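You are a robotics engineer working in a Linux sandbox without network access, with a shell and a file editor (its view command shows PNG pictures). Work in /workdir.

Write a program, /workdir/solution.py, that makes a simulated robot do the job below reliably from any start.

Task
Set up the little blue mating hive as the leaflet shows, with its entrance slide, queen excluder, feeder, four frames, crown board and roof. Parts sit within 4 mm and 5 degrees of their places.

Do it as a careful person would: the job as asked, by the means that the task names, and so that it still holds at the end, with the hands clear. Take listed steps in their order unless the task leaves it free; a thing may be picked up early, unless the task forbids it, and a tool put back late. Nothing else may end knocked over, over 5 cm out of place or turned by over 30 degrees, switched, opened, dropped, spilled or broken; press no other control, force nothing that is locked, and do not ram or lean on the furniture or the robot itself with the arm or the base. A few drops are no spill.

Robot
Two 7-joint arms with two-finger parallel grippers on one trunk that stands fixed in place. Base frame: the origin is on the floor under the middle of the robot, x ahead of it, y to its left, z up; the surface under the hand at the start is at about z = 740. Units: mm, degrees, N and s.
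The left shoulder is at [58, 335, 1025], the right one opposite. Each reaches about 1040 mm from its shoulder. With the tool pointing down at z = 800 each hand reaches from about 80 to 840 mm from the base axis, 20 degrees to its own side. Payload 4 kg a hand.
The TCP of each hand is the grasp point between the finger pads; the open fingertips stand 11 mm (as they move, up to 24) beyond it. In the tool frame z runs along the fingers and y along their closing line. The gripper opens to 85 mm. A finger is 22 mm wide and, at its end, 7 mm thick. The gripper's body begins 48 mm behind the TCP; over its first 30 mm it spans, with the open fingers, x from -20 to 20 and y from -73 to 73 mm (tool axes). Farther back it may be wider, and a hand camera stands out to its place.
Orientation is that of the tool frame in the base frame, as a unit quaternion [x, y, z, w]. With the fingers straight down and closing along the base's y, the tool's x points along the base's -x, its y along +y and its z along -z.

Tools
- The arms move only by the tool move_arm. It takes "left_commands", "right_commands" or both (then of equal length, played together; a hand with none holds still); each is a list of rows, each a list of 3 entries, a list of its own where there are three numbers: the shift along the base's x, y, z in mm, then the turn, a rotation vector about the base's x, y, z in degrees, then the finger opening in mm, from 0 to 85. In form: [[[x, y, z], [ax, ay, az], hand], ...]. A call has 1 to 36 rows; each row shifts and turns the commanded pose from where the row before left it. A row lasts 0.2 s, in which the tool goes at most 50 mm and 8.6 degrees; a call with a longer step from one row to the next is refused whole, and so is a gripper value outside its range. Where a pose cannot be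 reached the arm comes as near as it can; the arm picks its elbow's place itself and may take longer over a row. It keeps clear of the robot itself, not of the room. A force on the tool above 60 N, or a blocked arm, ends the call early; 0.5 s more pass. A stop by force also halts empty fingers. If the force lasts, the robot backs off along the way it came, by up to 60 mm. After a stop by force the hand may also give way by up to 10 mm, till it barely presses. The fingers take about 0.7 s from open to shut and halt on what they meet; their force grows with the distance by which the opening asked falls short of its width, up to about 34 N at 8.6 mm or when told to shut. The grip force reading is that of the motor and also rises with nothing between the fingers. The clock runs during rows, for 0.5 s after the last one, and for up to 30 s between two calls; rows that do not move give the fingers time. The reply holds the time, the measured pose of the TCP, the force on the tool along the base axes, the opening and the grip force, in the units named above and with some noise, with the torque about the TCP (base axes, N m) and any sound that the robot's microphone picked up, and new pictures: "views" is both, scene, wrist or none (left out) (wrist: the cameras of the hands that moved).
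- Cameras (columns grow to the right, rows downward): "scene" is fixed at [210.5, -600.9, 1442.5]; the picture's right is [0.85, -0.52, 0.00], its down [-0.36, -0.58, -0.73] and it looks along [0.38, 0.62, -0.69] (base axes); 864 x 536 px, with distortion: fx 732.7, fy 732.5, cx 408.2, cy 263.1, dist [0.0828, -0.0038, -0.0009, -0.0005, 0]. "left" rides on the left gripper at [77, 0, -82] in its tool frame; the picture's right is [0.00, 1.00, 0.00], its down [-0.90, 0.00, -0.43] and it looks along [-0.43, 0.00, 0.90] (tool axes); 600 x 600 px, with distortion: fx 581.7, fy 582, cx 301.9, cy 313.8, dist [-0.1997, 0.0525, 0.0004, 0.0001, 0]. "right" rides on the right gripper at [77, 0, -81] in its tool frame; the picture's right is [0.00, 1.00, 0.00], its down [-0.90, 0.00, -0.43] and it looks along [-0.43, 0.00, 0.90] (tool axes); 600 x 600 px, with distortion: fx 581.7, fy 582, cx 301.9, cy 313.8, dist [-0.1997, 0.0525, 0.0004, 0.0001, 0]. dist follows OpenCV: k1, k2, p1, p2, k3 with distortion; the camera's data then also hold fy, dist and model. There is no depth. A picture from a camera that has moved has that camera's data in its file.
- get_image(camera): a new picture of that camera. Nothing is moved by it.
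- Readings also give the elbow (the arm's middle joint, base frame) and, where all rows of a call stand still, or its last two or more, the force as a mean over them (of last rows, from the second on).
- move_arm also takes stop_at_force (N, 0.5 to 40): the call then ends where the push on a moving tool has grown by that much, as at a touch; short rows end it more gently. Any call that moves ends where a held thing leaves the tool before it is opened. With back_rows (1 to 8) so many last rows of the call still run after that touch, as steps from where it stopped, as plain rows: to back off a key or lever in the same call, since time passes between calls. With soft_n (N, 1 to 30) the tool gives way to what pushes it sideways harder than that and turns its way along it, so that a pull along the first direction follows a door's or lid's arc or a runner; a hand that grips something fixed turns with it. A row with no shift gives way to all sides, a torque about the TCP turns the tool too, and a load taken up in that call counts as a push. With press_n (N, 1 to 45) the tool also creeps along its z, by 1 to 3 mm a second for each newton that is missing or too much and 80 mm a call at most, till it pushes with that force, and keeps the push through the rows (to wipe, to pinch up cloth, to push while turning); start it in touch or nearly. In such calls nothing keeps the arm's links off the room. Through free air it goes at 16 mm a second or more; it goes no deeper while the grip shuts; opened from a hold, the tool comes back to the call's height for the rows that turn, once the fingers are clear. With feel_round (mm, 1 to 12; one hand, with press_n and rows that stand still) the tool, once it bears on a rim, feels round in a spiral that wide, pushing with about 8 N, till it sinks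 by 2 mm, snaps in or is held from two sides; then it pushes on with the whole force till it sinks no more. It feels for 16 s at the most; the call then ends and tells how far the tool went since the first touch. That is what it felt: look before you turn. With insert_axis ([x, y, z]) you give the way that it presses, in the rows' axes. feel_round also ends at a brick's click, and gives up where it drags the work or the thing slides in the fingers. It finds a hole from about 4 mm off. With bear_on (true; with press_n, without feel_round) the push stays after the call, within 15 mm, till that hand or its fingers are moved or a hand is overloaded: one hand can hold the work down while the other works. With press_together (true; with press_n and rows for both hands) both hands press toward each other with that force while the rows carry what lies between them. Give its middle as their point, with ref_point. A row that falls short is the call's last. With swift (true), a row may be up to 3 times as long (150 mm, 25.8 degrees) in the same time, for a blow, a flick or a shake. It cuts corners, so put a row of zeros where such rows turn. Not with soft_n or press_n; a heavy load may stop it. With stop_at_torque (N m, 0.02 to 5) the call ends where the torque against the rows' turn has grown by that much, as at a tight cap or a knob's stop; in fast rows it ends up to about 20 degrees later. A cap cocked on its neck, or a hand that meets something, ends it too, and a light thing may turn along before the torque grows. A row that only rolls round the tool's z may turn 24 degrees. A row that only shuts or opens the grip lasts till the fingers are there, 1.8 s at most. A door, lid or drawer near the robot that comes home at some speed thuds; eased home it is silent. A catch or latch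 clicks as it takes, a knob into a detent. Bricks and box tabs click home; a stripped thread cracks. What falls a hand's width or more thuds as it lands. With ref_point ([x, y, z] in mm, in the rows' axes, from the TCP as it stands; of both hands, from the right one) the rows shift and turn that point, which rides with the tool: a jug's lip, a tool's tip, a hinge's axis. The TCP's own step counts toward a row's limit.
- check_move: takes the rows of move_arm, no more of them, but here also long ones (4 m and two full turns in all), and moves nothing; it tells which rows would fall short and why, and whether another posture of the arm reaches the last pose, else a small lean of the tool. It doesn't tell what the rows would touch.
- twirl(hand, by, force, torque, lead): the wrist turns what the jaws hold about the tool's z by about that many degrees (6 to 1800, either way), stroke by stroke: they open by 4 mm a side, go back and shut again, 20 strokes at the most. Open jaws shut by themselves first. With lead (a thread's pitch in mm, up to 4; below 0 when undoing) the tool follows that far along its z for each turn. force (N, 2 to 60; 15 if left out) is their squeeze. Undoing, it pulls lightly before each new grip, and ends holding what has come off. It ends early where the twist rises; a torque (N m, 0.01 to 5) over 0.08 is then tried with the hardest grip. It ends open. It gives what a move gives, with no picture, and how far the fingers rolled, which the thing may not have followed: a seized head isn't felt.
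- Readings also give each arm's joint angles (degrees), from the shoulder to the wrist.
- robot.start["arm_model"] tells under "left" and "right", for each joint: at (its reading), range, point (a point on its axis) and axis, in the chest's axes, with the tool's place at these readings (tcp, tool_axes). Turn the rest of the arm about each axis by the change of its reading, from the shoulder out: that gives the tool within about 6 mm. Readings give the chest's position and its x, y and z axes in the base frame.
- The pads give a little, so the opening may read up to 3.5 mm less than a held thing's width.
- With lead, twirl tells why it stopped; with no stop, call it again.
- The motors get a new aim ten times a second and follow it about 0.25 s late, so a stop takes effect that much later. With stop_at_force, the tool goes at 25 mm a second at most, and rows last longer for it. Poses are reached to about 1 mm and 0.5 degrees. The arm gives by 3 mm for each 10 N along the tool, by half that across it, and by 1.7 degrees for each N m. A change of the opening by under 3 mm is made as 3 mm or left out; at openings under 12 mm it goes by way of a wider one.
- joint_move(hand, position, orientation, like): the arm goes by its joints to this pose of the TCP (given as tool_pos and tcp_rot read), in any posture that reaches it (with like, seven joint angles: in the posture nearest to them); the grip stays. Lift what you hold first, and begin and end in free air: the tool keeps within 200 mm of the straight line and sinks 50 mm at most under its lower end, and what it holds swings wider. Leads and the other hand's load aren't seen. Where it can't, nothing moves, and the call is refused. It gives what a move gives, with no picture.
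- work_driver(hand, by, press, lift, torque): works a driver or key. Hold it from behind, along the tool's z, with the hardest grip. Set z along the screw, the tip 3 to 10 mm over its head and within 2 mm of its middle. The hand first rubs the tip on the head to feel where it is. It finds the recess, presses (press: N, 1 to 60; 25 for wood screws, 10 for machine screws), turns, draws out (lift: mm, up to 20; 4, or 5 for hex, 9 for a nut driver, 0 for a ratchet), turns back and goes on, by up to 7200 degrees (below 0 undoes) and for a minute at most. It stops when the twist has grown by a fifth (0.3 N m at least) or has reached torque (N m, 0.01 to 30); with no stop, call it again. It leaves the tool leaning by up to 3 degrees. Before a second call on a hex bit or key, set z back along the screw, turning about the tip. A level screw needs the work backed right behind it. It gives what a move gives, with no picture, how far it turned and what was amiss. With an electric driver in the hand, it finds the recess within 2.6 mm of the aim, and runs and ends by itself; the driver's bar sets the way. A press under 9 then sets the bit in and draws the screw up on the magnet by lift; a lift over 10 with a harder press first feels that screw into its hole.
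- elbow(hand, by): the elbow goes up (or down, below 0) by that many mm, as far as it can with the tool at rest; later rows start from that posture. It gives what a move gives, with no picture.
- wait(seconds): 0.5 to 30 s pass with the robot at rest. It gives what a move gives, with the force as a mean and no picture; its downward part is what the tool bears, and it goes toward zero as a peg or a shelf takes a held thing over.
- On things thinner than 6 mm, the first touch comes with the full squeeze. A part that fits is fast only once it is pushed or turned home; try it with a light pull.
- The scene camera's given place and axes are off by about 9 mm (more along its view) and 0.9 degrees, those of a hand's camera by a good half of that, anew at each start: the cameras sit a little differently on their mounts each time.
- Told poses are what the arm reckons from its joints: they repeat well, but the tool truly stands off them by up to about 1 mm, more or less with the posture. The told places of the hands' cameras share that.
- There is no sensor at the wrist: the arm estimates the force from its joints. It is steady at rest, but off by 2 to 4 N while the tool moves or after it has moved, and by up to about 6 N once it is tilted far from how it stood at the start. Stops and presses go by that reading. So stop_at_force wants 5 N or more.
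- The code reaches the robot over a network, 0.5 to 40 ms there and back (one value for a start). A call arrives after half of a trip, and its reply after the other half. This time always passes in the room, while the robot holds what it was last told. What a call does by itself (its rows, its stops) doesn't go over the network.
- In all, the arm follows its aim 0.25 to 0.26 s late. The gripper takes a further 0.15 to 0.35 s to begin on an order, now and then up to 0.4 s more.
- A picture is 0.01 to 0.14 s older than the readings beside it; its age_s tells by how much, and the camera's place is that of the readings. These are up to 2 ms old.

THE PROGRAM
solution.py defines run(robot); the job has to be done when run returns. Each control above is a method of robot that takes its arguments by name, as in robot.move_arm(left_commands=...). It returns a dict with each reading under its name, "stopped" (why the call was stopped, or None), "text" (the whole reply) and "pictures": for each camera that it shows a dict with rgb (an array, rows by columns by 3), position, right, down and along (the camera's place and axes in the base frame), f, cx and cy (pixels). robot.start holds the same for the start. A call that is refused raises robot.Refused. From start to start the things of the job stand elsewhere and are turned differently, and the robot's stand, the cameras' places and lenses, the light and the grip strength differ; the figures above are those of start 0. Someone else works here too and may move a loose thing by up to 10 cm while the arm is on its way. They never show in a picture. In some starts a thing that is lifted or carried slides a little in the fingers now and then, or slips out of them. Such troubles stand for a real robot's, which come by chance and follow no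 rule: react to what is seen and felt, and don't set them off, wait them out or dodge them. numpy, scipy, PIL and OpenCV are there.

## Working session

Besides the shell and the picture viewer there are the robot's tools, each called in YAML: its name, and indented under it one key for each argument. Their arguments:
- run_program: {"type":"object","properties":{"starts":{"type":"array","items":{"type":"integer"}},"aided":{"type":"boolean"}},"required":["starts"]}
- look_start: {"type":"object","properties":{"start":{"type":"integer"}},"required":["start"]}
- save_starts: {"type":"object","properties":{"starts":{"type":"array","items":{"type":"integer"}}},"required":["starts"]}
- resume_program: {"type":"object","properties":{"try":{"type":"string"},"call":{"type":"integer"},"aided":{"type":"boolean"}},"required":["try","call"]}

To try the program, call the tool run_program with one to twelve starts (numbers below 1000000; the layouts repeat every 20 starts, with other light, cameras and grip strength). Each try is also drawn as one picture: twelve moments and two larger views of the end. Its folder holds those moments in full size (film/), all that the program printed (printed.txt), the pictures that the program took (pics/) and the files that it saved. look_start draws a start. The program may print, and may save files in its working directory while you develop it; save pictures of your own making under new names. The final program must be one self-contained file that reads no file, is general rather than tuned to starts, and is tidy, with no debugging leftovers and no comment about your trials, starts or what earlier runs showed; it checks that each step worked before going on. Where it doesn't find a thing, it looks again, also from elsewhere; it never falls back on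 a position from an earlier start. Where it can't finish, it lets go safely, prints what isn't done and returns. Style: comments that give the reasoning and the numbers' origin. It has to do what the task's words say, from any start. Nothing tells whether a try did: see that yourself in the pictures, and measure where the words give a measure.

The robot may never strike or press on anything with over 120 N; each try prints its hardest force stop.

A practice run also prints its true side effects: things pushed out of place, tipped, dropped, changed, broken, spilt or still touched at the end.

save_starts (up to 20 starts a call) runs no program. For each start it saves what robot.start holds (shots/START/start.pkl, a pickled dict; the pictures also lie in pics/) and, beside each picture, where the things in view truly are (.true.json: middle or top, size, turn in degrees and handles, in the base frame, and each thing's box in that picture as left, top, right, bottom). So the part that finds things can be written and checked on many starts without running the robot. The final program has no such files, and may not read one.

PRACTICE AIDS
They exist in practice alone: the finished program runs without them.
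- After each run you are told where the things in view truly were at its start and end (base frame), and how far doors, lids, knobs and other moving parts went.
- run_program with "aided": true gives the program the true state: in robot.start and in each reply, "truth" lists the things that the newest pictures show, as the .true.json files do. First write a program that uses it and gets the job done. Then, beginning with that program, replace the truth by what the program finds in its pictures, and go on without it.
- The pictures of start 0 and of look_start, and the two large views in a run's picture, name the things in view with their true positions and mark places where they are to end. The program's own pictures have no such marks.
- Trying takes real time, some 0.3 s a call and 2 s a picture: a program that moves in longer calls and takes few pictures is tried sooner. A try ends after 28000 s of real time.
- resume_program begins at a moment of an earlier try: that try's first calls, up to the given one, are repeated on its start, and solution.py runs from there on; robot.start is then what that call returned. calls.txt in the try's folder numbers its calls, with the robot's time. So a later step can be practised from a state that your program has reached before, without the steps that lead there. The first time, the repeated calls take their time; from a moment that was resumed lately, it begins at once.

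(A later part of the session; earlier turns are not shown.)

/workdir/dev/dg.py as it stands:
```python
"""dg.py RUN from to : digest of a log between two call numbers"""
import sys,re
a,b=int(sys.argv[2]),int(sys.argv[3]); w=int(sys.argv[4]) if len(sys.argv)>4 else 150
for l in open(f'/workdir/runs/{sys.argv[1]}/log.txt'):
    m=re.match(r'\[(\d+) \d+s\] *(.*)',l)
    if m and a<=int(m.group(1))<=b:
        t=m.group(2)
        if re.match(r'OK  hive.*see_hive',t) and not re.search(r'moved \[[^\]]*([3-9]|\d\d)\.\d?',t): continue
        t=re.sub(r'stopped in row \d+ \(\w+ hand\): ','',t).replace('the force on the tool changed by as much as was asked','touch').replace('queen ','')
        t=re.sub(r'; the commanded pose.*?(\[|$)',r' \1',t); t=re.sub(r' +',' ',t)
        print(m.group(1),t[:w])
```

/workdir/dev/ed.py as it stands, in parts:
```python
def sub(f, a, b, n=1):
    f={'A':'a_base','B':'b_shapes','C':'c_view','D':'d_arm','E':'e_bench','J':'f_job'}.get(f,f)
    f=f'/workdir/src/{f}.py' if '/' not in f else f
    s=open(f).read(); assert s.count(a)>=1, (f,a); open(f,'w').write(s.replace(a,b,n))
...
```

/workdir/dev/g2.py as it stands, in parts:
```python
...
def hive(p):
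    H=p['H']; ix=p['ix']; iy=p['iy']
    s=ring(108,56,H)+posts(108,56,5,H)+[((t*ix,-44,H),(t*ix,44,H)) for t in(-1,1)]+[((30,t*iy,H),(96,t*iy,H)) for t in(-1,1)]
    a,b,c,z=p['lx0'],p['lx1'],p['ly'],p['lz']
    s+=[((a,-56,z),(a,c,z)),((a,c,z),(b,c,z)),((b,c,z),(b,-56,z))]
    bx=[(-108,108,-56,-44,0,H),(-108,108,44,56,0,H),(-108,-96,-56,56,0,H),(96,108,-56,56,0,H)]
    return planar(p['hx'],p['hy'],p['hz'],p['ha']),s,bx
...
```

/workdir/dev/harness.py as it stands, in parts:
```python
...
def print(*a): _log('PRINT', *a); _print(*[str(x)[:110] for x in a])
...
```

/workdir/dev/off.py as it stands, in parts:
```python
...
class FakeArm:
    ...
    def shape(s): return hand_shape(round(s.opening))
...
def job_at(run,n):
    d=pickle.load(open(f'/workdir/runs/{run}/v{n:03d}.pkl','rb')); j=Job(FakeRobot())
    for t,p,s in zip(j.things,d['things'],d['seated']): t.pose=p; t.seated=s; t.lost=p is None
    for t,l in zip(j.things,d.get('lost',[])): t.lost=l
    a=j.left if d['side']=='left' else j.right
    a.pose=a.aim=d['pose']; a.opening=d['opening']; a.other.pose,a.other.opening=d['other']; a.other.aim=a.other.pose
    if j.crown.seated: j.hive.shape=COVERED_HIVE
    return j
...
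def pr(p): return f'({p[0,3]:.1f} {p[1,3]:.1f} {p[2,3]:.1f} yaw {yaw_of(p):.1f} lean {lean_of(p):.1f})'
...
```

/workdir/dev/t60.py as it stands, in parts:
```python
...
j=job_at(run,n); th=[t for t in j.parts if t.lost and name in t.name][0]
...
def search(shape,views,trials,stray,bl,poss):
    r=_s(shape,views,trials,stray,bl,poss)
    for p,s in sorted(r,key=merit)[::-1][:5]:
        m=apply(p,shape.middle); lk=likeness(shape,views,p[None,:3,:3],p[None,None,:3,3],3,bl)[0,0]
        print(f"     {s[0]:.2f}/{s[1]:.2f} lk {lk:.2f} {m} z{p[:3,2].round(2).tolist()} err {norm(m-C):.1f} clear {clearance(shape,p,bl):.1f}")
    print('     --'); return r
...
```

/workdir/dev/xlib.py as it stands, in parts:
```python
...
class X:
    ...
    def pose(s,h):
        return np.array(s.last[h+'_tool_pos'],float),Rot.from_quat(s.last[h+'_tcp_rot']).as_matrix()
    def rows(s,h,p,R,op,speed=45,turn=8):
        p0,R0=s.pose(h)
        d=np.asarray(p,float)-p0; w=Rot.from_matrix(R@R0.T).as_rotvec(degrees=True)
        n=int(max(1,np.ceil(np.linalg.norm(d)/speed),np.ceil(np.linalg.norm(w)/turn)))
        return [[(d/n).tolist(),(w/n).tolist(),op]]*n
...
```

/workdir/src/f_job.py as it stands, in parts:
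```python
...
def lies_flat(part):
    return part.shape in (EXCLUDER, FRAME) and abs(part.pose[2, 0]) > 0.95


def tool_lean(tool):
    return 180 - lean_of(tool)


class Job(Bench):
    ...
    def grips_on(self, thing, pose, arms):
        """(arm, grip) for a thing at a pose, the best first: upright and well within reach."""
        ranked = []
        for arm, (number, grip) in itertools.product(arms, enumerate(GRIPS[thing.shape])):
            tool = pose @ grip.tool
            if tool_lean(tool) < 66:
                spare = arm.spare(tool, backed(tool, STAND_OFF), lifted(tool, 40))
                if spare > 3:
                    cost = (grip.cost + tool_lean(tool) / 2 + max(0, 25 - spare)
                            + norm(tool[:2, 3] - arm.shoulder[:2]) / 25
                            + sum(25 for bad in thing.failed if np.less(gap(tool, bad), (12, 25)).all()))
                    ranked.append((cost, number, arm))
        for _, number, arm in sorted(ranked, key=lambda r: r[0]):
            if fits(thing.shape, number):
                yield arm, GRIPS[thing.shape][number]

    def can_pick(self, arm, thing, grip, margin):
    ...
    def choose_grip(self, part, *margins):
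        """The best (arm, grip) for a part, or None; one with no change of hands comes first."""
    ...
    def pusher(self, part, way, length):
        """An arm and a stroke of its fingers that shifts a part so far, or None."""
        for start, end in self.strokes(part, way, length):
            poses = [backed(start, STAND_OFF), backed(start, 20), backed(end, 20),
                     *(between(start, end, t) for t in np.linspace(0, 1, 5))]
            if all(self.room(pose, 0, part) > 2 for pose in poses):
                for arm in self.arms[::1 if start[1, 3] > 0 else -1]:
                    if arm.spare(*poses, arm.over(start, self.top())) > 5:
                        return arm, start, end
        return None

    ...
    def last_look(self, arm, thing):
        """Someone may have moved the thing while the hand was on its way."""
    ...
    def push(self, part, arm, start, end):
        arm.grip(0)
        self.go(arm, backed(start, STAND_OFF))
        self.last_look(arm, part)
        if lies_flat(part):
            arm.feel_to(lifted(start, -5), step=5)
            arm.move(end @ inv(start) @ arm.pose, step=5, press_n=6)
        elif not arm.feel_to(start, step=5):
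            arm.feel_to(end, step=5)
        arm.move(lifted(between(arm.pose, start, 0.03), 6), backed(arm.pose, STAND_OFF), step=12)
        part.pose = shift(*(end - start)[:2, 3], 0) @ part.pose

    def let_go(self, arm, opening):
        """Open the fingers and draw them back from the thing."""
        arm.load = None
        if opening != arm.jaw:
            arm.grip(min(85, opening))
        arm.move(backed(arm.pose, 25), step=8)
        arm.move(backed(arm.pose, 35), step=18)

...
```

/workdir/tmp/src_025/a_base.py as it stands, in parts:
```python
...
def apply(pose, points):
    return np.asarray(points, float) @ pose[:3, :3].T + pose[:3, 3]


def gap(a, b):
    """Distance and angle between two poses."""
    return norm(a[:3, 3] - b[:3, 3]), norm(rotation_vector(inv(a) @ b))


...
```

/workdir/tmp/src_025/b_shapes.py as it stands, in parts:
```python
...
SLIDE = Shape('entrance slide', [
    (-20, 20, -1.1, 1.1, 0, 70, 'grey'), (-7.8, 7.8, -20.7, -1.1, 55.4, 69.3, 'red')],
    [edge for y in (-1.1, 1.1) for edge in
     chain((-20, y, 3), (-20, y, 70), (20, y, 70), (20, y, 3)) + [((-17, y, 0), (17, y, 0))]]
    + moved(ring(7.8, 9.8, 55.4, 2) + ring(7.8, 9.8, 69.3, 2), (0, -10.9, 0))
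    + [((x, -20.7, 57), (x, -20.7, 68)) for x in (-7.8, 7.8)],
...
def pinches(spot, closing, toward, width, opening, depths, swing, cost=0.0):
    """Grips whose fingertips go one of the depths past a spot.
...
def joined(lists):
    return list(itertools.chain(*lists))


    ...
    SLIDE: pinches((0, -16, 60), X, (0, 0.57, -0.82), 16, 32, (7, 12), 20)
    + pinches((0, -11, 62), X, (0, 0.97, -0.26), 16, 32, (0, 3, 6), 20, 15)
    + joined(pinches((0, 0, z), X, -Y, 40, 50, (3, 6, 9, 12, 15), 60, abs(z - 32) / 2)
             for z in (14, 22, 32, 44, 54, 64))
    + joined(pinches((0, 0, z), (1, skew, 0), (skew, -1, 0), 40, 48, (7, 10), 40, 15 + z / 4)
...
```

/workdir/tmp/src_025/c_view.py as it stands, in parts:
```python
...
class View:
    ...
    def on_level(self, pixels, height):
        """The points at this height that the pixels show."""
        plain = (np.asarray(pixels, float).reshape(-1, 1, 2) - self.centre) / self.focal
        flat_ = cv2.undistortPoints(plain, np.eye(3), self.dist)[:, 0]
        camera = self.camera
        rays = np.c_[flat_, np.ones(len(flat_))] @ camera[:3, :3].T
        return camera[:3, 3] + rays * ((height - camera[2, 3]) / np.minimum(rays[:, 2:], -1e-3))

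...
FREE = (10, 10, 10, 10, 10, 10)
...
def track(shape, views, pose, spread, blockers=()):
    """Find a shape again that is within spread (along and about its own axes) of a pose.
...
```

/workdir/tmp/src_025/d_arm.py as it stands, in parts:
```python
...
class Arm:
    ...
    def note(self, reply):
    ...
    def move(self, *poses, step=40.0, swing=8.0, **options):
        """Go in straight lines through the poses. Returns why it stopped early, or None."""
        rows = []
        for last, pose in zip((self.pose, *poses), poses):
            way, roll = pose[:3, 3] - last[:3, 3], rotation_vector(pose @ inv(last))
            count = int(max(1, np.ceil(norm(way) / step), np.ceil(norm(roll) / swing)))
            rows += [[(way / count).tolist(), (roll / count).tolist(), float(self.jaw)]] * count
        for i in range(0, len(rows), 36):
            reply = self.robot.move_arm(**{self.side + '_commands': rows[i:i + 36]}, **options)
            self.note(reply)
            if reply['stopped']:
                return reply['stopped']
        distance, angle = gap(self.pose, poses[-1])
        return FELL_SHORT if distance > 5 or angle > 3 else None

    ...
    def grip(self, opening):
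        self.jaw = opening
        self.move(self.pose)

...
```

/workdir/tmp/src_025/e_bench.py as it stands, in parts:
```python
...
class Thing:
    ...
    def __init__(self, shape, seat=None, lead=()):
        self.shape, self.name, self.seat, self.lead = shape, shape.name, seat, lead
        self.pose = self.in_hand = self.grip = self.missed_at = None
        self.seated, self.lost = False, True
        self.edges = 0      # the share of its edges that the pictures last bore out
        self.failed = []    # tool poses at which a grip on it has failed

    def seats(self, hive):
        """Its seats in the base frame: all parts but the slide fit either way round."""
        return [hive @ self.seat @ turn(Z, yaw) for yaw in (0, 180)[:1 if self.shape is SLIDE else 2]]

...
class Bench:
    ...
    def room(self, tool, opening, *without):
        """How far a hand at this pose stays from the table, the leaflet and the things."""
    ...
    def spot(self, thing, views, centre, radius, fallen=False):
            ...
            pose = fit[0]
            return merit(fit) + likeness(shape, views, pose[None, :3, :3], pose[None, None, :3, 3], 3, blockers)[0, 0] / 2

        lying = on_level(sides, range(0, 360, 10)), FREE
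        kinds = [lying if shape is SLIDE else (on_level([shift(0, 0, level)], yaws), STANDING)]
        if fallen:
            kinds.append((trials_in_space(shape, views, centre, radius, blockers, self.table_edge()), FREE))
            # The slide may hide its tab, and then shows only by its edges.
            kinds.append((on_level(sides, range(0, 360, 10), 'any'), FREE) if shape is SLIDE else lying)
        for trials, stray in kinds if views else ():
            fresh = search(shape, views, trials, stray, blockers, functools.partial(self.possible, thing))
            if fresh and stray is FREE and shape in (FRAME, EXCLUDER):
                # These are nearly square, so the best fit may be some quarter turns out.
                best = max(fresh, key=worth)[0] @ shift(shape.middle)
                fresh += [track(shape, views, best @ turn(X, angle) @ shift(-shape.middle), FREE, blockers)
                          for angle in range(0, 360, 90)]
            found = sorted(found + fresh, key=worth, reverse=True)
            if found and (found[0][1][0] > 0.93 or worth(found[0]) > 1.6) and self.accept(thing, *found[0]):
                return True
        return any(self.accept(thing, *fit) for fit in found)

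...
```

```bash
cd /workdir && for d in runs/025_*; do echo "== $d"; grep -E "choose_grip|meeting|carrying" $d/log.txt | grep -v "None\|frame\|crown\|roof" | cut -c1-190 | awk '!s[$3 $4 $5 $6]++' | head -7; done; cat dev/t63.py; cat dev/t31.py
```

```text
== runs/025_start52
[35 110s] carrying left grip[14] w12 at [  0.   50.  105.7] z[0.0, 0.0, -1.0] to (606.2 99.0 740.0 y-90.0 l0.0) at 760.0 n32 0.2cpu
[80 222s] meeting (463.5 152.0 861.1 y-158.1 l22.2) grip[0] w16 at [  0.  -20.3  76.2] z[0.0, 0.26, -0.97] 0.2cpu
[80 222s] choose_grip entrance slide right grip[1352] w2.2 at [23.5  0.  24. ] z[-1.0, 0.0, 0.0] lean 31 1.6cpu
[146 337s] choose_grip queen excluder right grip[15] w3 at [ 0.   0.  90.6] z[0.0, 0.0, -1.0] lean 1 0.0cpu
[176 386s] choose_grip feeder right grip[34] w10 at [ 0.   0.  93.2] z[0.0, 0.0, -1.0] lean 0 0.1cpu
== runs/025_start54
[38 116s] carrying left grip[14] w12 at [  0.   50.  105.7] z[0.0, 0.0, -1.0] to (626.6 -2.1 740.0 y-90.0 l0.0) at 760.0 n20 0.2cpu
[63 176s] meeting (625.1 -225.7 890.9 y-171.7 l43.1) grip[0] w16 at [  0.  -20.3  76.2] z[0.0, 0.26, -0.97] 0.2cpu
[63 176s] choose_grip entrance slide right grip[394] w40 at [ 0.  12.3 36.5] z[0.0, -0.94, -0.34] lean 1 2.0cpu
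[121 269s] choose_grip queen excluder right grip[15] w3 at [ 0.   0.  90.6] z[0.0, 0.0, -1.0] lean 1 0.0cpu
[151 317s] choose_grip feeder right grip[34] w10 at [ 0.   0.  93.2] z[0.0, 0.0, -1.0] lean 0 0.1cpu
== runs/025_start55
[39 109s] carrying left grip[4] w12 at [  0.  -50.  105.7] z[0.0, 0.0, -1.0] to (487.2 44.3 740.0 y-90.0 l0.0) at 760.0 n9 0.2cpu
[77 211s] meeting (402.2 -365.4 899.2 y-177.2 l54.8) grip[0] w16 at [  0.  -20.3  76.2] z[0.0, 0.26, -0.97] 0.2cpu
[77 211s] choose_grip entrance slide right grip[372] w40 at [ 0.  16.1 32. ] z[0.0, -1.0, 0.0] lean 20 3.2cpu
[135 309s] choose_grip queen excluder right grip[15] w3 at [ 0.   0.  90.6] z[0.0, 0.0, -1.0] lean 2 0.0cpu
[165 356s] choose_grip feeder right grip[34] w10 at [ 0.   0.  93.2] z[0.0, 0.0, -1.0] lean 0 0.1cpu
== runs/025_start56
[39 116s] carrying left grip[14] w12 at [  0.   50.  105.7] z[0.0, 0.0, -1.0] to (484.6 19.7 740.0 y-90.0 l0.0) at 760.0 n30 0.3cpu
[63 170s] meeting (330.2 1.0 891.6 y174.4 l47.6) grip[20] w16 at [  0.  -30.5  75.6] z[0.0, 0.82, -0.57] 0.2cpu
[63 170s] choose_grip entrance slide right grip[524] w40 at [ 0.  12.3 48.5] z[0.0, -0.94, -0.34] lean 9 2.7cpu
[121 269s] choose_grip queen excluder right grip[15] w3 at [ 0.   0.  90.6] z[0.0, 0.0, -1.0] lean 1 0.0cpu
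[151 320s] choose_grip feeder right grip[34] w10 at [ 0.   0.  93.2] z[0.0, 0.0, -1.0] lean 0 0.1cpu
== runs/025_start57
[37 110s] meeting (359.4 -246.6 874.4 y-177.2 l32.3) grip[4] w16 at [  0.  -23.   75.2] z[0.0, 0.42, -0.91] 0.2cpu
[37 110s] choose_grip entrance slide right grip[418] w40 at [ 0.   5.4 36.5] z[0.0, -0.77, -0.64] lean 9 3.8cpu
[94 217s] choose_grip queen excluder right grip[15] w3 at [ 0.   0.  90.6] z[0.0, 0.0, -1.0] lean 1 0.0cpu
[127 276s] choose_grip feeder right grip[34] w10 at [ 0.   0.  93.2] z[0.0, 0.0, -1.0] lean 0 0.1cpu
== runs/025_start58
[38 116s] carrying right grip[4] w12 at [  0.  -50.  105.7] z[0.0, 0.0, -1.0] to (533.4 -4.5 740.0 y-90.0 l0.0) at 760.0 n19 0.3cpu
[60 169s] meeting (409.7 -69.8 883.7 y173.8 l23.4) grip[20] w16 at [  0.  -30.5  75.6] z[0.0, 0.82, -0.57] 0.3cpu
[60 169s] choose_grip entrance slide right grip[537] w40 at [ 0.   8.7 49. ] z[0.0, -0.87, -0.5] lean 2 2.6cpu
[121 268s] choose_grip queen excluder right grip[15] w3 at [ 0.   0.  90.6] z[0.0, 0.0, -1.0] lean 1 0.0cpu
[152 321s] choose_grip feeder right grip[34] w10 at [ 0.   0.  93.2] z[0.0, 0.0, -1.0] lean 0 0.1cpu
== runs/025_start59
[35 111s] carrying left grip[15] w12 at [  0.   50.  105.7] z[0.0, 0.0, -1.0] to (583.5 108.4 740.0 y-90.0 l0.0) at 760.0 n23 0.2cpu
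[57 164s] meeting (547.9 -272.6 881.1 y175.0 l44.1) grip[0] w16 at [  0.  -20.3  76.2] z[0.0, 0.26, -0.97] 0.2cpu
[57 164s] choose_grip entrance slide right grip[394] w40 at [ 0.  12.3 36.5] z[0.0, -0.94, -0.34] lean 1 2.5cpu
[114 260s] choose_grip queen excluder right grip[15] w3 at [ 0.   0.  90.6] z[0.0, 0.0, -1.0] lean 1 0.0cpu
[142 307s] choose_grip feeder right grip[34] w10 at [ 0.   0.  93.2] z[0.0, 0.0, -1.0] lean 0 0.1cpu
== runs/025_start60
[35 112s] carrying left grip[15] w12 at [  0.   50.  105.7] z[0.0, 0.0, -1.0] to (585.6 86.0 740.0 y-90.0 l0.0) at 760.0 n32 0.2cpu
[139 347s] meeting (516.9 -290.8 881.1 y175.0 l44.1) grip[0] w16 at [  0.  -20.3  76.2] z[0.0, 0.26, -0.97] 0.2cpu
[139 347s] choose_grip entrance slide right grip[130] w40 at [ 0.  17.9 20.5] z[0.0, -0.94, -0.34] lean 0 2.1cpu
[196 437s] choose_grip queen excluder right grip[15] w3 at [ 0.   0.  90.6] z[0.0, 0.0, -1.0] lean 1 0.0cpu
[227 487s] choose_grip feeder right grip[34] w10 at [ 0.   0.  93.2] z[0.0, 0.0, -1.0] lean 0 0.1cpu
== runs/025_start61
[43 150s] carrying left grip[15] w12 at [  0.   50.  105.7] z[0.0, 0.0, -1.0] to (540.0 100.6 740.0 y-90.0 l0.0) at 760.0 n34 0.2cpu
[67 207s] meeting (515.3 -286.4 876.1 y162.7 l34.2) grip[0] w16 at [  0.  -20.3  76.2] z[0.0, 0.26, -0.97] 0.2cpu
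[67 207s] choose_grip entrance slide right grip[371] w40 at [ 0.  19.1 32. ] z[0.0, -1.0, 0.0] lean 12 2.4cpu
[122 302s] choose_grip queen excluder right grip[15] w3 at [ 0.   0.  90.6] z[0.0, 0.0, -1.0] lean 1 0.0cpu
[153 355s] choose_grip feeder right grip[34] w10 at [ 0.   0.  93.2] z[0.0, 0.0, -1.0] lean 0 0.1cpu
== runs/025_start63
[38 114s] carrying right grip[15] w12 at [  0.   50.  105.7] z[0.0, 0.0, -1.0] to (529.2 15.4 740.0 y-90.0 l0.0) at 760.0 n22 0.3cpu
[61 171s] meeting (380.8 -5.0 900.0 y174.4 l54.0) grip[8] w16 at [  0.  -25.6  73.8] z[0.0, 0.57, -0.82] 0.2cpu
[61 171s] choose_grip entrance slide right grip[394] w40 at [ 0.  12.3 36.5] z[0.0, -0.94, -0.34] lean 0 2.5cpu
[120 268s] choose_grip queen excluder right grip[15] w3 at [ 0.   0.  90.6] z[0.0, 0.0, -1.0] lean 2 0.0cpu
[150 320s] choose_grip feeder right grip[34] w10 at [ 0.   0.  93.2] z[0.0, 0.0, -1.0] lean 0 0.1cpu
== runs/025_start67
[37 111s] carrying left grip[4] w12 at [  0.  -50.  105.7] z[0.0, 0.0, -1.0] to (577.5 14.5 740.0 y-90.0 l0.0) at 760.0 n13 0.2cpu
[59 164s] meeting (441.8 175.8 843.9 y-14.6 l46.2) grip[0] w16 at [  0.  -20.3  76.2] z[0.0, 0.26, -0.97] 0.2cpu
[59 164s] choose_grip entrance slide left grip[1577] w70 at [ 0.  8. 35.] z[0.0, -1.0, 0.0] lean 58 3.1cpu
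[122 272s] choose_grip queen excluder right grip[15] w3 at [ 0.   0.  90.6] z[0.0, 0.0, -1.0] lean 1 0.0cpu
[151 315s] choose_grip feeder right grip[34] w10 at [ 0.   0.  93.2] z[0.0, 0.0, -1.0] lean 0 0.1cpu
== runs/025_start70
[38 113s] carrying right grip[4] w12 at [  0.  -50.  105.7] z[0.0, 0.0, -1.0] to (674.2 -10.0 740.0 y-90.0 l0.0) at 760.0 n7 0.2cpu
[60 163s] meeting (560.2 -73.3 900.1 y-179.4 l31.9) grip[20] w16 at [  0.  -30.5  75.6] z[0.0, 0.82, -0.57] 0.3cpu
[60 163s] choose_grip entrance slide right grip[524] w40 at [ 0.  12.3 48.5] z[0.0, -0.94, -0.34] lean 9 2.2cpu
[122 269s] choose_grip queen excluder right grip[15] w3 at [ 0.   0.  90.6] z[0.0, 0.0, -1.0] lean 1 0.1cpu
[149 320s] choose_grip feeder right grip[34] w10 at [ 0.   0.  93.2] z[0.0, 0.0, -1.0] lean 0 0.1cpu
from off import *
import re
for pre in sys.argv[1:]:
  for run in sorted(glob.glob(f'/workdir/runs/{pre}_*')):
    L=open(run+'/log.txt').read().split('\n'); pend=None
    for l in L:
        m=re.search(r'FORCED DROP (.*?) \(([-\d.]+) ([-\d.]+) ([-\d.]+).*hive \(([-\d.]+) ([-\d.]+)',l)
        if m: pend=m.group(1); state=0; P=np.array(m.groups()[1:],float)
        elif pend and l.endswith('find '+pend): state=1
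        elif pend and state==1 and re.search(r' v\d+ ',l):
            n=int(re.search(r' v(\d+) ',l).group(1)); r=os.path.basename(run); TT=[]
            j=job_at(r,n); known=[apply(t.pose,t.shape.middle) for t in j.parts if t.name==pend and not t.lost]
            for k in range(n-2,n+20):
                if not os.path.exists(f'{run}/v{k:03d}.pkl'): break
                T=pickle.load(open(f'{run}/v{k:03d}.pkl','rb'))['truth']
                T=[x for c in (T.values() if isinstance(T,dict) else [T]) for x in (c['things'] if isinstance(c,dict) else c) if pend.split()[-1] in x['name']]
                TT=[x for x in T if all(norm(np.subtract(x['centre'],k))>6 for k in known)]
                if TT: break
            C=np.array(TT[0]['centre']) if TT else np.zeros(3)
            print(f'{pend:15} {r:12} from {P[:3]-(0,0,740)} rel hive {P[:2]-P[3:]} edge {P[0]-j.table_edge():.0f} -> moved {C[:2]-P[:2]} z {C[2]-740:.0f}', TT and TT[0]['tilt']); pend=None
from off import *
import sys
for s in map(int,sys.argv[1:]):
  j=job_truth(s); j.hive.pose=j.work_place(); p=j.slide; out=f'{s} hive {j.hive.pose[:2,3]} board {j.fittings_board.pose[:2,3]}:'; t=time.time()
  for k in range(4):
    c=j.choose_grip(p,4,1.5)
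    if c:
        out+=f' {c[0].side} w{c[1].width} lean {tool_lean(p.pose@c[1].tool):.0f}'
        if j.seat_for(c[0],p,c[1].tool,c[1].width) is None:
            m=j.meeting(c[0],p,c[1],j.seating_grips(c[0].other,p)); out+=f' meet {apply(m[0],SLIDE.middle)-j.hive.pose[:3,3]}'
        break
    g=next(((a,g) for a,g in j.grips_on(p,p.pose,j.arms) if j.can_pick(a,p,g,1.5)),None)
    if g:
        a=g[0]; p.grip=g[1]; p.in_hand=inv(g[1].tool); a.load=p
        def go(arm,tool): p.pose=tool@p.in_hand
        j.go=go; j.put_down=lambda arm: None; j.set_aside(a); a.load=None; p.pose=lifted(p.pose,-10)
        out+=f' aside w{g[1].width} to {apply(p.pose,SLIDE.middle)-j.fittings_board.pose[:3,3]}'; continue
    r=j.choose_push(p,False)
    if not r: out+=' no push'; break
    w=(r[2]-r[1])[:3,3]; out+=f' push {w[:2].round()}'; p.pose=shift(w-4*unit(w))@p.pose
  out+=' |'
  for part in j.parts:
    if part is not j.slide:
        r=j.choose_grip(part,4,1.5)
        out+=' None' if not r else f' {r[0].side[0]}{tool_lean(part.pose@r[1].tool):.0f}'+('H' if j.seat_for(r[0],part,r[1].tool,r[1].width) is None else '')
    part.pose=part.seats(j.hive.pose)[0]; part.seated=True
    if part is j.crown: j.hive.shape=COVERED_HIVE
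  print(out,f'{time.time()-t:.0f}s',flush=True)
```

```bash
cd /workdir/dev && python3 t63.py 021 026 | cut -c1-220; cat off.py ed.py
```

```text
frame           021_start1   from [524.4 148.8 126.1] rel hive [-16.2  41.8] edge 155 -> moved [22.6  3.2] z 121 36
queen excluder  021_start13  from [ 532.4 -177.7  129.1] rel hive [  14.9 -253.9] edge 187 -> moved [-17.4   2.7] z 56 9
frame           021_start13  from [ 426.6 -224.   110. ] rel hive [ -89.8 -303.2] edge 81 -> moved [-14.6  56. ] z 15 89
frame           021_start13  from [ 282.3 -242.6  181.2] rel hive [-233.  -320.9] edge -63 -> moved [-282.3  -62.4] z -733 89
queen excluder  021_start15  from [ 479.4 -199.5  128. ] rel hive [   7.9 -241.3] edge 214 -> moved [-124.4  -24.5] z 9 90
queen excluder  021_start16  from [ 469.1 -204.9  128.1] rel hive [  -1. -222.] edge 210 -> moved [8.9 4.9] z 49 33
frame           021_start17  from [447.5  85.1 127.4] rel hive [-2.7 -0.5] edge 219 -> moved [ 3.5 13.9] z 66 0
frame           021_start17  from [ 478.5 -212.8  121.6] rel hive [  27.7 -298.6] edge 250 -> moved [-581.5 -645.2] z -733 89
queen excluder  021_start18  from [ 524.1 -341.2  127.3] rel hive [  43.9 -337.7] edge 212 -> moved [-128.1   54.2] z 9 90
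roof            021_start18  from [574.6 268.   72.6] rel hive [ 47.4 258.6] edge 263 -> moved [-1.6 -2. ] z 41 0
frame           021_start19  from [ 671.  -212.1  117.6] rel hive [  86.6 -321.8] edge 249 -> moved [51.   0.1] z 48 87
feeder          021_start2   from [ 418.9 -254.5  123.8] rel hive [ -49.6 -254.8] edge 118 -> moved [-40.9  14.5] z 56 0
frame           021_start2   from [ 529.4 -164.7  126.9] rel hive [  61.5 -165.7] edge 228 -> moved [-41.4   9.7] z 44 81
queen excluder  021_start3   from [472.7 -62.1 126.7] rel hive [  0.5 -76.1] edge 169 -> moved [ 2.3 16.1] z 59 16
frame           021_start3   from [503.6 -49.9 127.6] rel hive [ 30.4 -65.8] edge 200 -> moved [-185.6  -63.1] z -733 89
queen excluder  021_start5   from [ 481.6 -164.4  127.5] rel hive [ -18.9 -169. ] edge 222 -> moved [16.4 11.4] z 7 90
frame           021_start5   from [489.1 -63.3 127.2] rel hive [-11.2 -68.7] edge 230 -> moved [133.9   4.3] z 44 180
frame           021_start5   from [ 532.4 -104.8  221.6] rel hive [  32.1 -110.2] edge 273 -> moved [-72.4 -35.2] z 35 131
queen excluder  021_start6   from [ 529.1 -347.4  128.1] rel hive [  48.2 -333.3] edge 218 -> moved [-130.1   41.4] z 9 90
feeder          021_start6   from [481.6 -85.   61.5] rel hive [  0.6 -71.1] edge 171 -> moved [-0.6  0. ] z 60 0
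frame           021_start6   from [ 511.2 -139.3  127. ] rel hive [  30.  -126.3] edge 201 -> moved [-55.2  10.3] z 44 81
queen excluder  021_start8   from [ 584.  -179.8  129.2] rel hive [  18.5 -260.2] edge 188 -> moved [195.  110.8] z 11 90
crown board     026_start1   from [515.6 204.5 133.6] rel hive [-25.   94.8] edge 146 -> moved [-7.6  1.5] z 128 10
frame           026_start12  from [607.5 144.7  77.5] rel hive [-0.1 44.2] edge 256 -> moved [1.5 1.3] z 66 0
frame           026_start12  from [600.7 -19.8 126.8] rel hive [  -6.4 -121.7] edge 249 -> moved [-537.7  338.8] z -733 89
queen excluder  026_start13  from [573.9 -20.4 125. ] rel hive [  0.7 -86.1] edge 228 -> moved [-4.9 10.4] z 132 51
frame           026_start13  from [571.4  16.1 125.9] rel hive [  0.4 -52.7] edge 225 -> moved [  47.6 -160.1] z 33 81
queen excluder  026_start16  from [ 487.1 -107.4  126.4] rel hive [   3.4 -125.4] edge 229 -> moved [-199.1   54.4] z 1 90
entrance slide  026_start2   from [ 425.4 -299.   149.8] rel hive [ -99.5 -275.4] edge 125 -> moved [ 45.6 -54. ] z 12 70
queen excluder  026_start2   from [ 530.1 -196.8  126.3] rel hive [   6.1 -172.5] edge 229 -> moved [-125.1  105.8] z 1 90
entrance slide  026_start4   from [ 476.2 -191.7  131.5] rel hive [-107.  -191.8] edge 119 -> moved [-80.2  81.7] z 4 70
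queen excluder  026_start4   from [582.5 -49.8 126. ] rel hive [ -0.8 -50.1] edge 225 -> moved [-144.5  -60.2] z 43 90
frame           026_start4   from [586.4 -72.4 126.7] rel hive [  3.  -73.1] edge 229 -> moved [-116.4   -7.6] z 44 180
entrance slide  026_start5   from [ 444.3 -144.8  171.4] rel hive [ -71.  -138.3] edge 183 -> moved [28.7 -6.2] z 8 63
frame           026_start5   from [514.8   9.4  95.9] rel hive [ 0.  14.5] edge 253 -> moved [ 0.2 -0.4] z 66 0
entrance slide  026_start7   from [451.6 -19.6 166.3] rel hive [-126.1  -33.4] edge 99 -> moved [19.4 58.6] z 11 90
entrance slide  026_start8   from [ 510.7 -100.2  131.8] rel hive [ -69.4 -181.4] edge 115 -> moved [-317.7   31.2] z -691 69
entrance slide  026_start9   from [ 474.5 -523.7  127. ] rel hive [-113.6 -475.6] edge 113 -> moved [-53.5 -11.3] z 15 90
crown board     026_start9   from [468.6 206.  127.6] rel hive [-119.1  253.6] edge 107 -> moved [ 4.4 -5. ] z 19 0
"""offline helpers: load logged views"""
import pickle, glob, json, time, sys, os
import numpy as np, cv2
_src=''.join(open(f).read() for f in sorted(glob.glob('/workdir/src/[a-z]_*.py')))
exec(compile(_src,'solution_src','exec'),globals())
np.set_printoptions(precision=1, suppress=True, linewidth=200)
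class FakeArm:
    def __init__(s,side): s.side=side; s.mount_error=np.eye(4); s.whites=[]; s.pose=np.eye(4); s.opening=85; s.other=s
    @property
    def shape(s): return hand_shape(round(s.opening))
class FakeRobot:
    def __init__(s,n=0): s.start=pickle.load(open(f'/workdir/shots/{n}/start.pkl','rb'))
def job_at(run,n):
    d=pickle.load(open(f'/workdir/runs/{run}/v{n:03d}.pkl','rb')); j=Job(FakeRobot())
    for t,p,s in zip(j.things,d['things'],d['seated']): t.pose=p; t.seated=s; t.lost=p is None
    for t,l in zip(j.things,d.get('lost',[])): t.lost=l
    a=j.left if d['side']=='left' else j.right
    a.pose=a.aim=d['pose']; a.opening=d['opening']; a.other.pose,a.other.opening=d['other']; a.other.aim=a.other.pose
    if j.crown.seated: j.hive.shape=COVERED_HIVE
    return j
def load(run,idx=None,arms=None,mount=False):
    arms=arms or {'left':FakeArm('left'),'right':FakeArm('right')}
    fs=sorted(glob.glob(f'/workdir/runs/{run}/v[0-9]*.pkl')); out=[]
    for i,f in enumerate(fs):
        if idx is not None and i not in idx: out.append(None); continue
        d=pickle.load(open(f,'rb')); a=arms[d['side']]; a.pose=d['pose']; a.opening=d['opening']
        a.other=FakeArm('x'); a.other.pose,a.other.opening=d.get('other',(np.eye(4),85))
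        if mount: a.mount_error=d['mount']; a.whites=list(d['whites'])[:-1]
        p=dict(d['pic']); p['rgb']=cv2.imdecode(p['rgb'],1)
        v=View(p,a); v.raw=p['rgb']; v.where=d['where']; v.things=d.get('things'); v.number=i; out.append(v)
    return out,arms
def truth(s):
    T={}
    for f in sorted(glob.glob(f'/workdir/shots/{s%20}/pics/*.true.json')):
        for t in json.load(open(f))['things']:
            T.setdefault(t['name'],[])
            if all(np.linalg.norm(np.subtract(t['centre'],o['centre']))>3 for o in T[t['name']]): T[t['name']].append(t)
    return T
def draw(v,things,k=1,col=(255,0,255)):
    im=cv2.resize(v.raw[...,::-1],None,fx=k,fy=k,interpolation=cv2.INTER_CUBIC).copy()
    for shape,pose in things:
        P=np.vstack([shape.edge_points+d*shape.edge_ways for d in (-1,0,1)])
        ok=~hidden(apply(inv(pose),v.camera[:3,3]),P,shape.boxes)
        for u in (v.project(apply(pose,P[ok]))+0.5)*k-0.5:
            if 0<=u[0]<im.shape[1]-1 and 0<=u[1]<im.shape[0]-1: im[int(u[1]+.5),int(u[0]+.5)]=col
    return im
def sheet(name,ims,cols,sc=1):
    ims=[cv2.resize(i,None,fx=sc,fy=sc,interpolation=cv2.INTER_AREA) if sc!=1 else i for i in ims]
    while len(ims)%cols: ims.append(ims[0]*0)
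    cv2.imwrite(f'/workdir/tmp/{name}.png',np.vstack([np.hstack(ims[i:i+cols]) for i in range(0,len(ims),cols)]))
def pr(p): return f'({p[0,3]:.1f} {p[1,3]:.1f} {p[2,3]:.1f} yaw {yaw_of(p):.1f} lean {lean_of(p):.1f})'
def paint_image(v):
    im=np.zeros(v.raw.shape,np.uint8)
    for n,c in dict(grey=(90,90,90),red=(0,0,255),wood=(40,110,190),yellow=(0,255,255),green=(0,200,0),blue=(255,80,0)).items(): im[v.paints[n]]=c
    return im
def job_truth(s):
    T=truth(s); j=Job(FakeRobot(s%20))
    def P(t,mid): return shift(t['centre'])@turn(Z,t['yaw'])@turn(X,t['tilt'])@shift(-np.array(mid))
    def F(t,z): return flat(*t['centre'][:2],z,t['yaw'])
    g=lambda n:T[n][0] if n in T else None
    j.hive.pose=F(g('mating hive'),740)@shift(0,11,0)
    j.fittings_board.pose=F(g('mating hive fittings board'),740)
    pb=g('mating hive parts board'); j.parts_board.pose=F(pb,740) if pb else j.fittings_board.pose@shift(-600,0,0)
    for t,r in zip([*j.frames,j.excluder],RACKS): t.pose=j.fittings_board.pose@r
    j.feeder.pose=F(g('fondant feeder'),748)
    if g('crown board'): j.crown.pose=F(g('crown board'),748)
    if g('hive roof'): j.roof.pose=F(g('hive roof'),748)
    j.slide.pose=P(g('entrance slide'),(0,-9.75,35))
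    for t in j.things: t.lost=False
    if s in (2,7,17):
        fs=sorted(glob.glob(f'/workdir/runs/009_start{s}/v[0-9]*.pkl'))
        j.slide.pose=pickle.load(open('/workdir/tmp/slides.pkl','rb'))[s]
    return j
def sub(f, a, b, n=1):
    f={'A':'a_base','B':'b_shapes','C':'c_view','D':'d_arm','E':'e_bench','J':'f_job'}.get(f,f)
    f=f'/workdir/src/{f}.py' if '/' not in f else f
    s=open(f).read(); assert s.count(a)>=1, (f,a); open(f,'w').write(s.replace(a,b,n))
def cut(f, a, b, new):
    """replace from the start of a up to (not including) b"""
    f={'A':'a_base','B':'b_shapes','C':'c_view','D':'d_arm','E':'e_bench','J':'f_job'}.get(f,f)
    f=f'/workdir/src/{f}.py' if '/' not in f else f
    s=open(f).read(); i=s.index(a); k=s.index(b,i+1) if b else len(s); open(f,'w').write(s[:i]+new+s[k:])
A,B,C,D,E,J='ABCDEJ'
```

```bash
cd /workdir/dev && cat > /tmp/e1.py <<'EOF'
from ed import *
sub(D,"""            reply = self.robot.move_arm(**{self.side + '_commands': rows[i:i + 36]}, **options)
            self.note(reply)
""","""            try:
                reply = self.robot.move_arm(**{self.side + '_commands': rows[i:i + 36]}, **options)
            except self.robot.Refused as refusal:
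                return str(refusal)
            self.note(reply)
""")
sub(D,"""        self.jaw = opening
        self.move(self.pose)""","""        self.jaw = min(opening, 85)
        self.move(self.pose)""")
sub(J,"arm.grip(min(85, opening))","arm.grip(opening)")
sub(E,"""            kinds.append((on_level(sides, range(0, 360, 10), 'any'), FREE) if shape is SLIDE else lying)
""","""            kinds.append((on_level(sides, range(0, 360, 10), 'any'), FREE) if shape is SLIDE else lying)
            # In a seat too little of a part shows for a search.
            found = [track(shape, views, part.seats(self.hive.pose)[0], (3, 3, 5, 3, 3, 3), blockers)
                     for part in self.parts if part is thing or (part.shape is shape and not part.seated)]
""")
sub(B,"""    + pinches((0, -11, 62), X, (0, 0.97, -0.26), 16, 32, (0, 3, 6), 20, 15)
""","""    + pinches((0, -11, 62), X, (0, 0.97, -0.26), 16, 32, (0, 3, 6), 20, 15)
    + joined(pinches((0, y, 62.3), Z, way, 14, 30, (0, 3, 6), 30, 30) for y, way in ((-11, Y), (-14, X), (-14, -X)))
""")
sub(E,"self.failed = []    # tool poses at which a grip on it has failed","self.tried = []     # tool poses at which a grip on it failed, or a push began")
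sub(J,"thing.failed","thing.tried",9)
sub(J,"""            if all(self.room(pose, 0, part) > 2 for pose in poses):
""","""            # A push that would begin where an earlier one did has not moved the part.
            if (all(gap(start, before)[0] > 15 for before in part.tried)
                    and all(self.room(pose, 0, part) > 2 for pose in poses)):
""")
sub(J,"""        self.last_look(arm, part)
        if lies_flat(part):""","""        self.last_look(arm, part)
        part.tried.append(start)
        if lies_flat(part):""")
EOF
PYTHONPATH=. python3 /tmp/e1.py && cat > t70.py <<'EOF'
from off import *
run,n=sys.argv[1],int(sys.argv[2]); j=job_at(run,n); p=[t for t in j.parts if sys.argv[3] in t.name and not t.seated][0]
print(pr(p.pose), apply(inv(j.hive.pose)@p.pose,p.shape.middle))
t=time.time(); c=j.choose_grip(p,4,1.5); print(c and (c[0].side,c[1].width,c[1].tool[:3,2],tool_lean(p.pose@c[1].tool)),time.time()-t)
g=[(a.side,g.width,g.tool[:3,2].round(2).tolist()) for a,g in j.grips_on(p,p.pose,j.arms) if j.can_pick(a,p,g,1.5)]; print(len(g),g[:5])
EOF
python3 t70.py 026_start7 30 slide; python3 t60.py 026_start12 58 frame 607 144 770 2>&1 | tail -12; cat t60.py
```

```text
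(432.7 55.6 741.2 yaw -166.1 lean 89.3) [  -8.5 -136.7   11.5]
None 4.57628059387207
70 [('left', 16, [0.0, 1.0, -0.09]), ('left', 16, [0.0, 1.0, -0.09]), ('left', 16, [0.0, 0.97, -0.26]), ('right', 16, [0.0, 1.0, -0.09]), ('right', 16, [0.0, 1.0, -0.09])]
     0.61/0.93 lk 0.59 [606.8 115.2 869. ] z[-1.0, -0.0, -0.0] err 103.1 clear 7.9
     0.59/0.95 lk 0.65 [592.8  99.8 832.5] z[-0.89, 0.01, 0.46] err 77.9 clear -5.9
     0.58/0.95 lk 0.53 [608.9 110.  828.1] z[0.0, 0.89, 0.45] err 67.3 clear -4.5
     0.56/0.93 lk 0.56 [602.7 117.9 859.9] z[-0.98, -0.0, 0.18] err 93.7 clear -4.6
     --
     0.84/0.92 lk 0.39 [612.7  99.1 762.7] z[1.0, 0.0, -0.05] err 45.8 clear -5.9
     0.78/0.94 lk 0.37 [613.5  99.4 760.2] z[0.99, 0.01, -0.13] err 46.1 clear -5.8
     0.68/0.93 lk 0.32 [604.8 105.6 760.7] z[-1.0, 0.0, 0.08] err 39.6 clear -3.8
     0.58/0.95 lk 0.38 [608.6 112.2 766.5] z[-0.0, 1.0, 0.03] err 32.0 clear -5.2
     0.55/0.97 lk 0.21 [651.5  99.2 799.1] z[0.1, 0.01, 1.0] err 69.5 clear -5.9
     --
True 0.9128329297820823 [608.9 146.3 805.7] 74.84452223777771
"""t60.py RUN n name x y z : spot on three logged views, with candidates"""
from off import *
import off
run,n,name=sys.argv[1],int(sys.argv[2]),sys.argv[3]; C=np.array(sys.argv[4:7],float)
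ns=[n-2,n-1,n]; vs,_=load(run,idx=ns,mount=True); views=[vs[i] for i in ns]
j=job_at(run,n); th=[t for t in j.parts if t.lost and name in t.name][0]
near=np.r_[apply(th.pose,th.shape.middle)[:2],BOARD+30]; t=time.time()
_s=search
def search(shape,views,trials,stray,bl,poss):
    r=_s(shape,views,trials,stray,bl,poss)
    for p,s in sorted(r,key=merit)[::-1][:5]:
        m=apply(p,shape.middle); lk=likeness(shape,views,p[None,:3,:3],p[None,None,:3,3],3,bl)[0,0]
        print(f"     {s[0]:.2f}/{s[1]:.2f} lk {lk:.2f} {m} z{p[:3,2].round(2).tolist()} err {norm(m-C):.1f} clear {clearance(shape,p,bl):.1f}")
    print('     --'); return r
off.search=search
ok=j.spot(th,views,near,200,True)
print(ok,th.edges,apply(th.pose,th.shape.middle),time.time()-t)
sheet('a',[draw(v,[(th.shape,th.pose)]) for v in views],3)
pickle.dump(th.pose,open('/workdir/tmp/p60.pkl','wb'))
```

```bash
cd /workdir/dev && python3 t70.py 026_start7 27 slide; python3 dg.py 026_start7 70 190 150 | grep -vE "^[0-9]+ no .*spot$" | head -50
```

```text
(462.3 72.9 741.2 yaw -164.7 lean 90.4) [ -25.7 -106.1   10.7]
None 2.607295513153076
22 [('left', 14, [0.0, 1.0, 0.0]), ('left', 14, [-0.17, 0.98, 0.0]), ('left', 14, [-0.17, 0.98, 0.0]), ('right', 14, [0.0, 1.0, 0.0]), ('right', 14, [-0.17, 0.98, 0.0])]
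73 shut_on entrance slide opening 70.0 F[-1.4 1.5 -0.4] 0.0cpu
74 meeting (441.8 175.2 843.9 y-14.6 l46.2) grip[0] w16 at [ 0. -20.3 76.2] z[0.0, 0.26, -0.97] 0.3cpu
75 FORCED DROP entrance slide (451.6 -19.6 906.3 y-25.7 l106.7) hive (577.7 13.8 740.0 y-89.8 l0.0)
76 TEXT heard: thud
76 PRINT Trying again: the left arm was stopped: the held thing left the tool (forced)
77 find entrance slide
84 no entrance slide (446.5 9.7 890.7 y-11.5 l107.8) 0.13/0.50 moved [-12.1 -13.3 -0.9] [ 3. 12.8 -5.7] v23 find
84 OK entrance slide (462.7 72.2 740.3 y-165.0 l89.2) 0.94/0.83 moved [ -46.4 -172.4 -19.1] [ 55.5 20.1 155. ] v23 find
91 OK entrance slide (462.3 72.9 741.2 y-164.7 l90.4) 0.89/0.83 moved [ 0.2 -0.8 -0.7] [-1.1 -0.3 1.4] v26 confirm
91 check_seat entrance slide SEATED=False [] 14.2cpu
91 choose_grip None 0.7cpu
91 choose_push left [474.6 35.1 776.3] -> [445.2 18.1 776.3] 0.5cpu
94 swing_to left True 0.0cpu
97 OK entrance slide (462.2 72.6 741.2 y-166.1 l89.3) 0.85/0.97 moved [ 0.2 -0.1 0.2] [1.1 1.4 0.4] v27 last_look
104 find entrance slide
110 OK entrance slide (461.7 72.2 742.7 y-164.5 l90.5) 0.92/0.83 moved [-32.1 -1.1 -9.1] [-1.3 -1.6 -0.6] v30 find
116 swing_to left True 0.0cpu
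118 OK entrance slide (461.6 71.5 741.1 y-164.4 l90.6) 0.91/0.88 moved [0.3 1.6 0.7] [-0.1 -0. -0. ] v33 confirm
118 choose_grip None 0.7cpu
118 choose_push left [472.3 32.7 776. ] -> [442.9 15.7 776. ] 0.5cpu
122 OK entrance slide (461.7 71.0 739.3 y-165.2 l89.2) 0.84/0.97 moved [0. 1.7 0.6] [ 1.4 0.8 -2. ] v34 last_look
129 find entrance slide
133 swing_to left True 0.0cpu
137 OK entrance slide (461.5 71.2 742.1 y-164.2 l90.1) 0.91/0.81 moved [-32.6 -3.9 -9.2] [-0.8 -1.1 1.9] v37 find
143 OK entrance slide (461.8 70.6 741.0 y-164.2 l90.3) 0.89/0.92 moved [-0.1 1.2 0.7] [-0.2 0. 0.1] v40 confirm
143 choose_grip None 0.7cpu
143 choose_push left [474.4 32.9 776.3] -> [445. 15.9 776.3] 0.5cpu
147 OK entrance slide (462.0 69.9 740.2 y-166.1 l88.4) 0.85/0.97 moved [-0. 0.8 0.8] [1.9 1.9 0.7] v41 last_look
154 find entrance slide
160 OK entrance slide (460.7 69.7 741.8 y-163.7 l89.8) 0.92/0.86 moved [-31.4 -1.3 -9.6] [-1.5 -2.4 -0.7] v44 find
166 OK entrance slide (460.8 69.0 740.8 y-163.8 l90.4) 0.89/0.92 moved [0.1 1. 0.7] [-0.6 0.1 -0. ] v47 confirm
166 choose_grip None 0.7cpu
166 choose_push left [472. 30.4 776. ] -> [442.6 13.4 776. ] 0.5cpu
170 OK entrance slide (460.4 68.1 740.4 y-164.8 l89.2) 0.85/0.97 moved [0.6 0.4 0.8] [ 1.2 1. -2.8] v48 last_look
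177 find entrance slide
183 OK entrance slide (460.6 69.1 742.1 y-163.6 l90.2) 0.91/0.85 moved [-33.2 -3.3 -9.5] [-1. -1.2 2.9] v51 find
189 swing_to left True 0.0cpu
```

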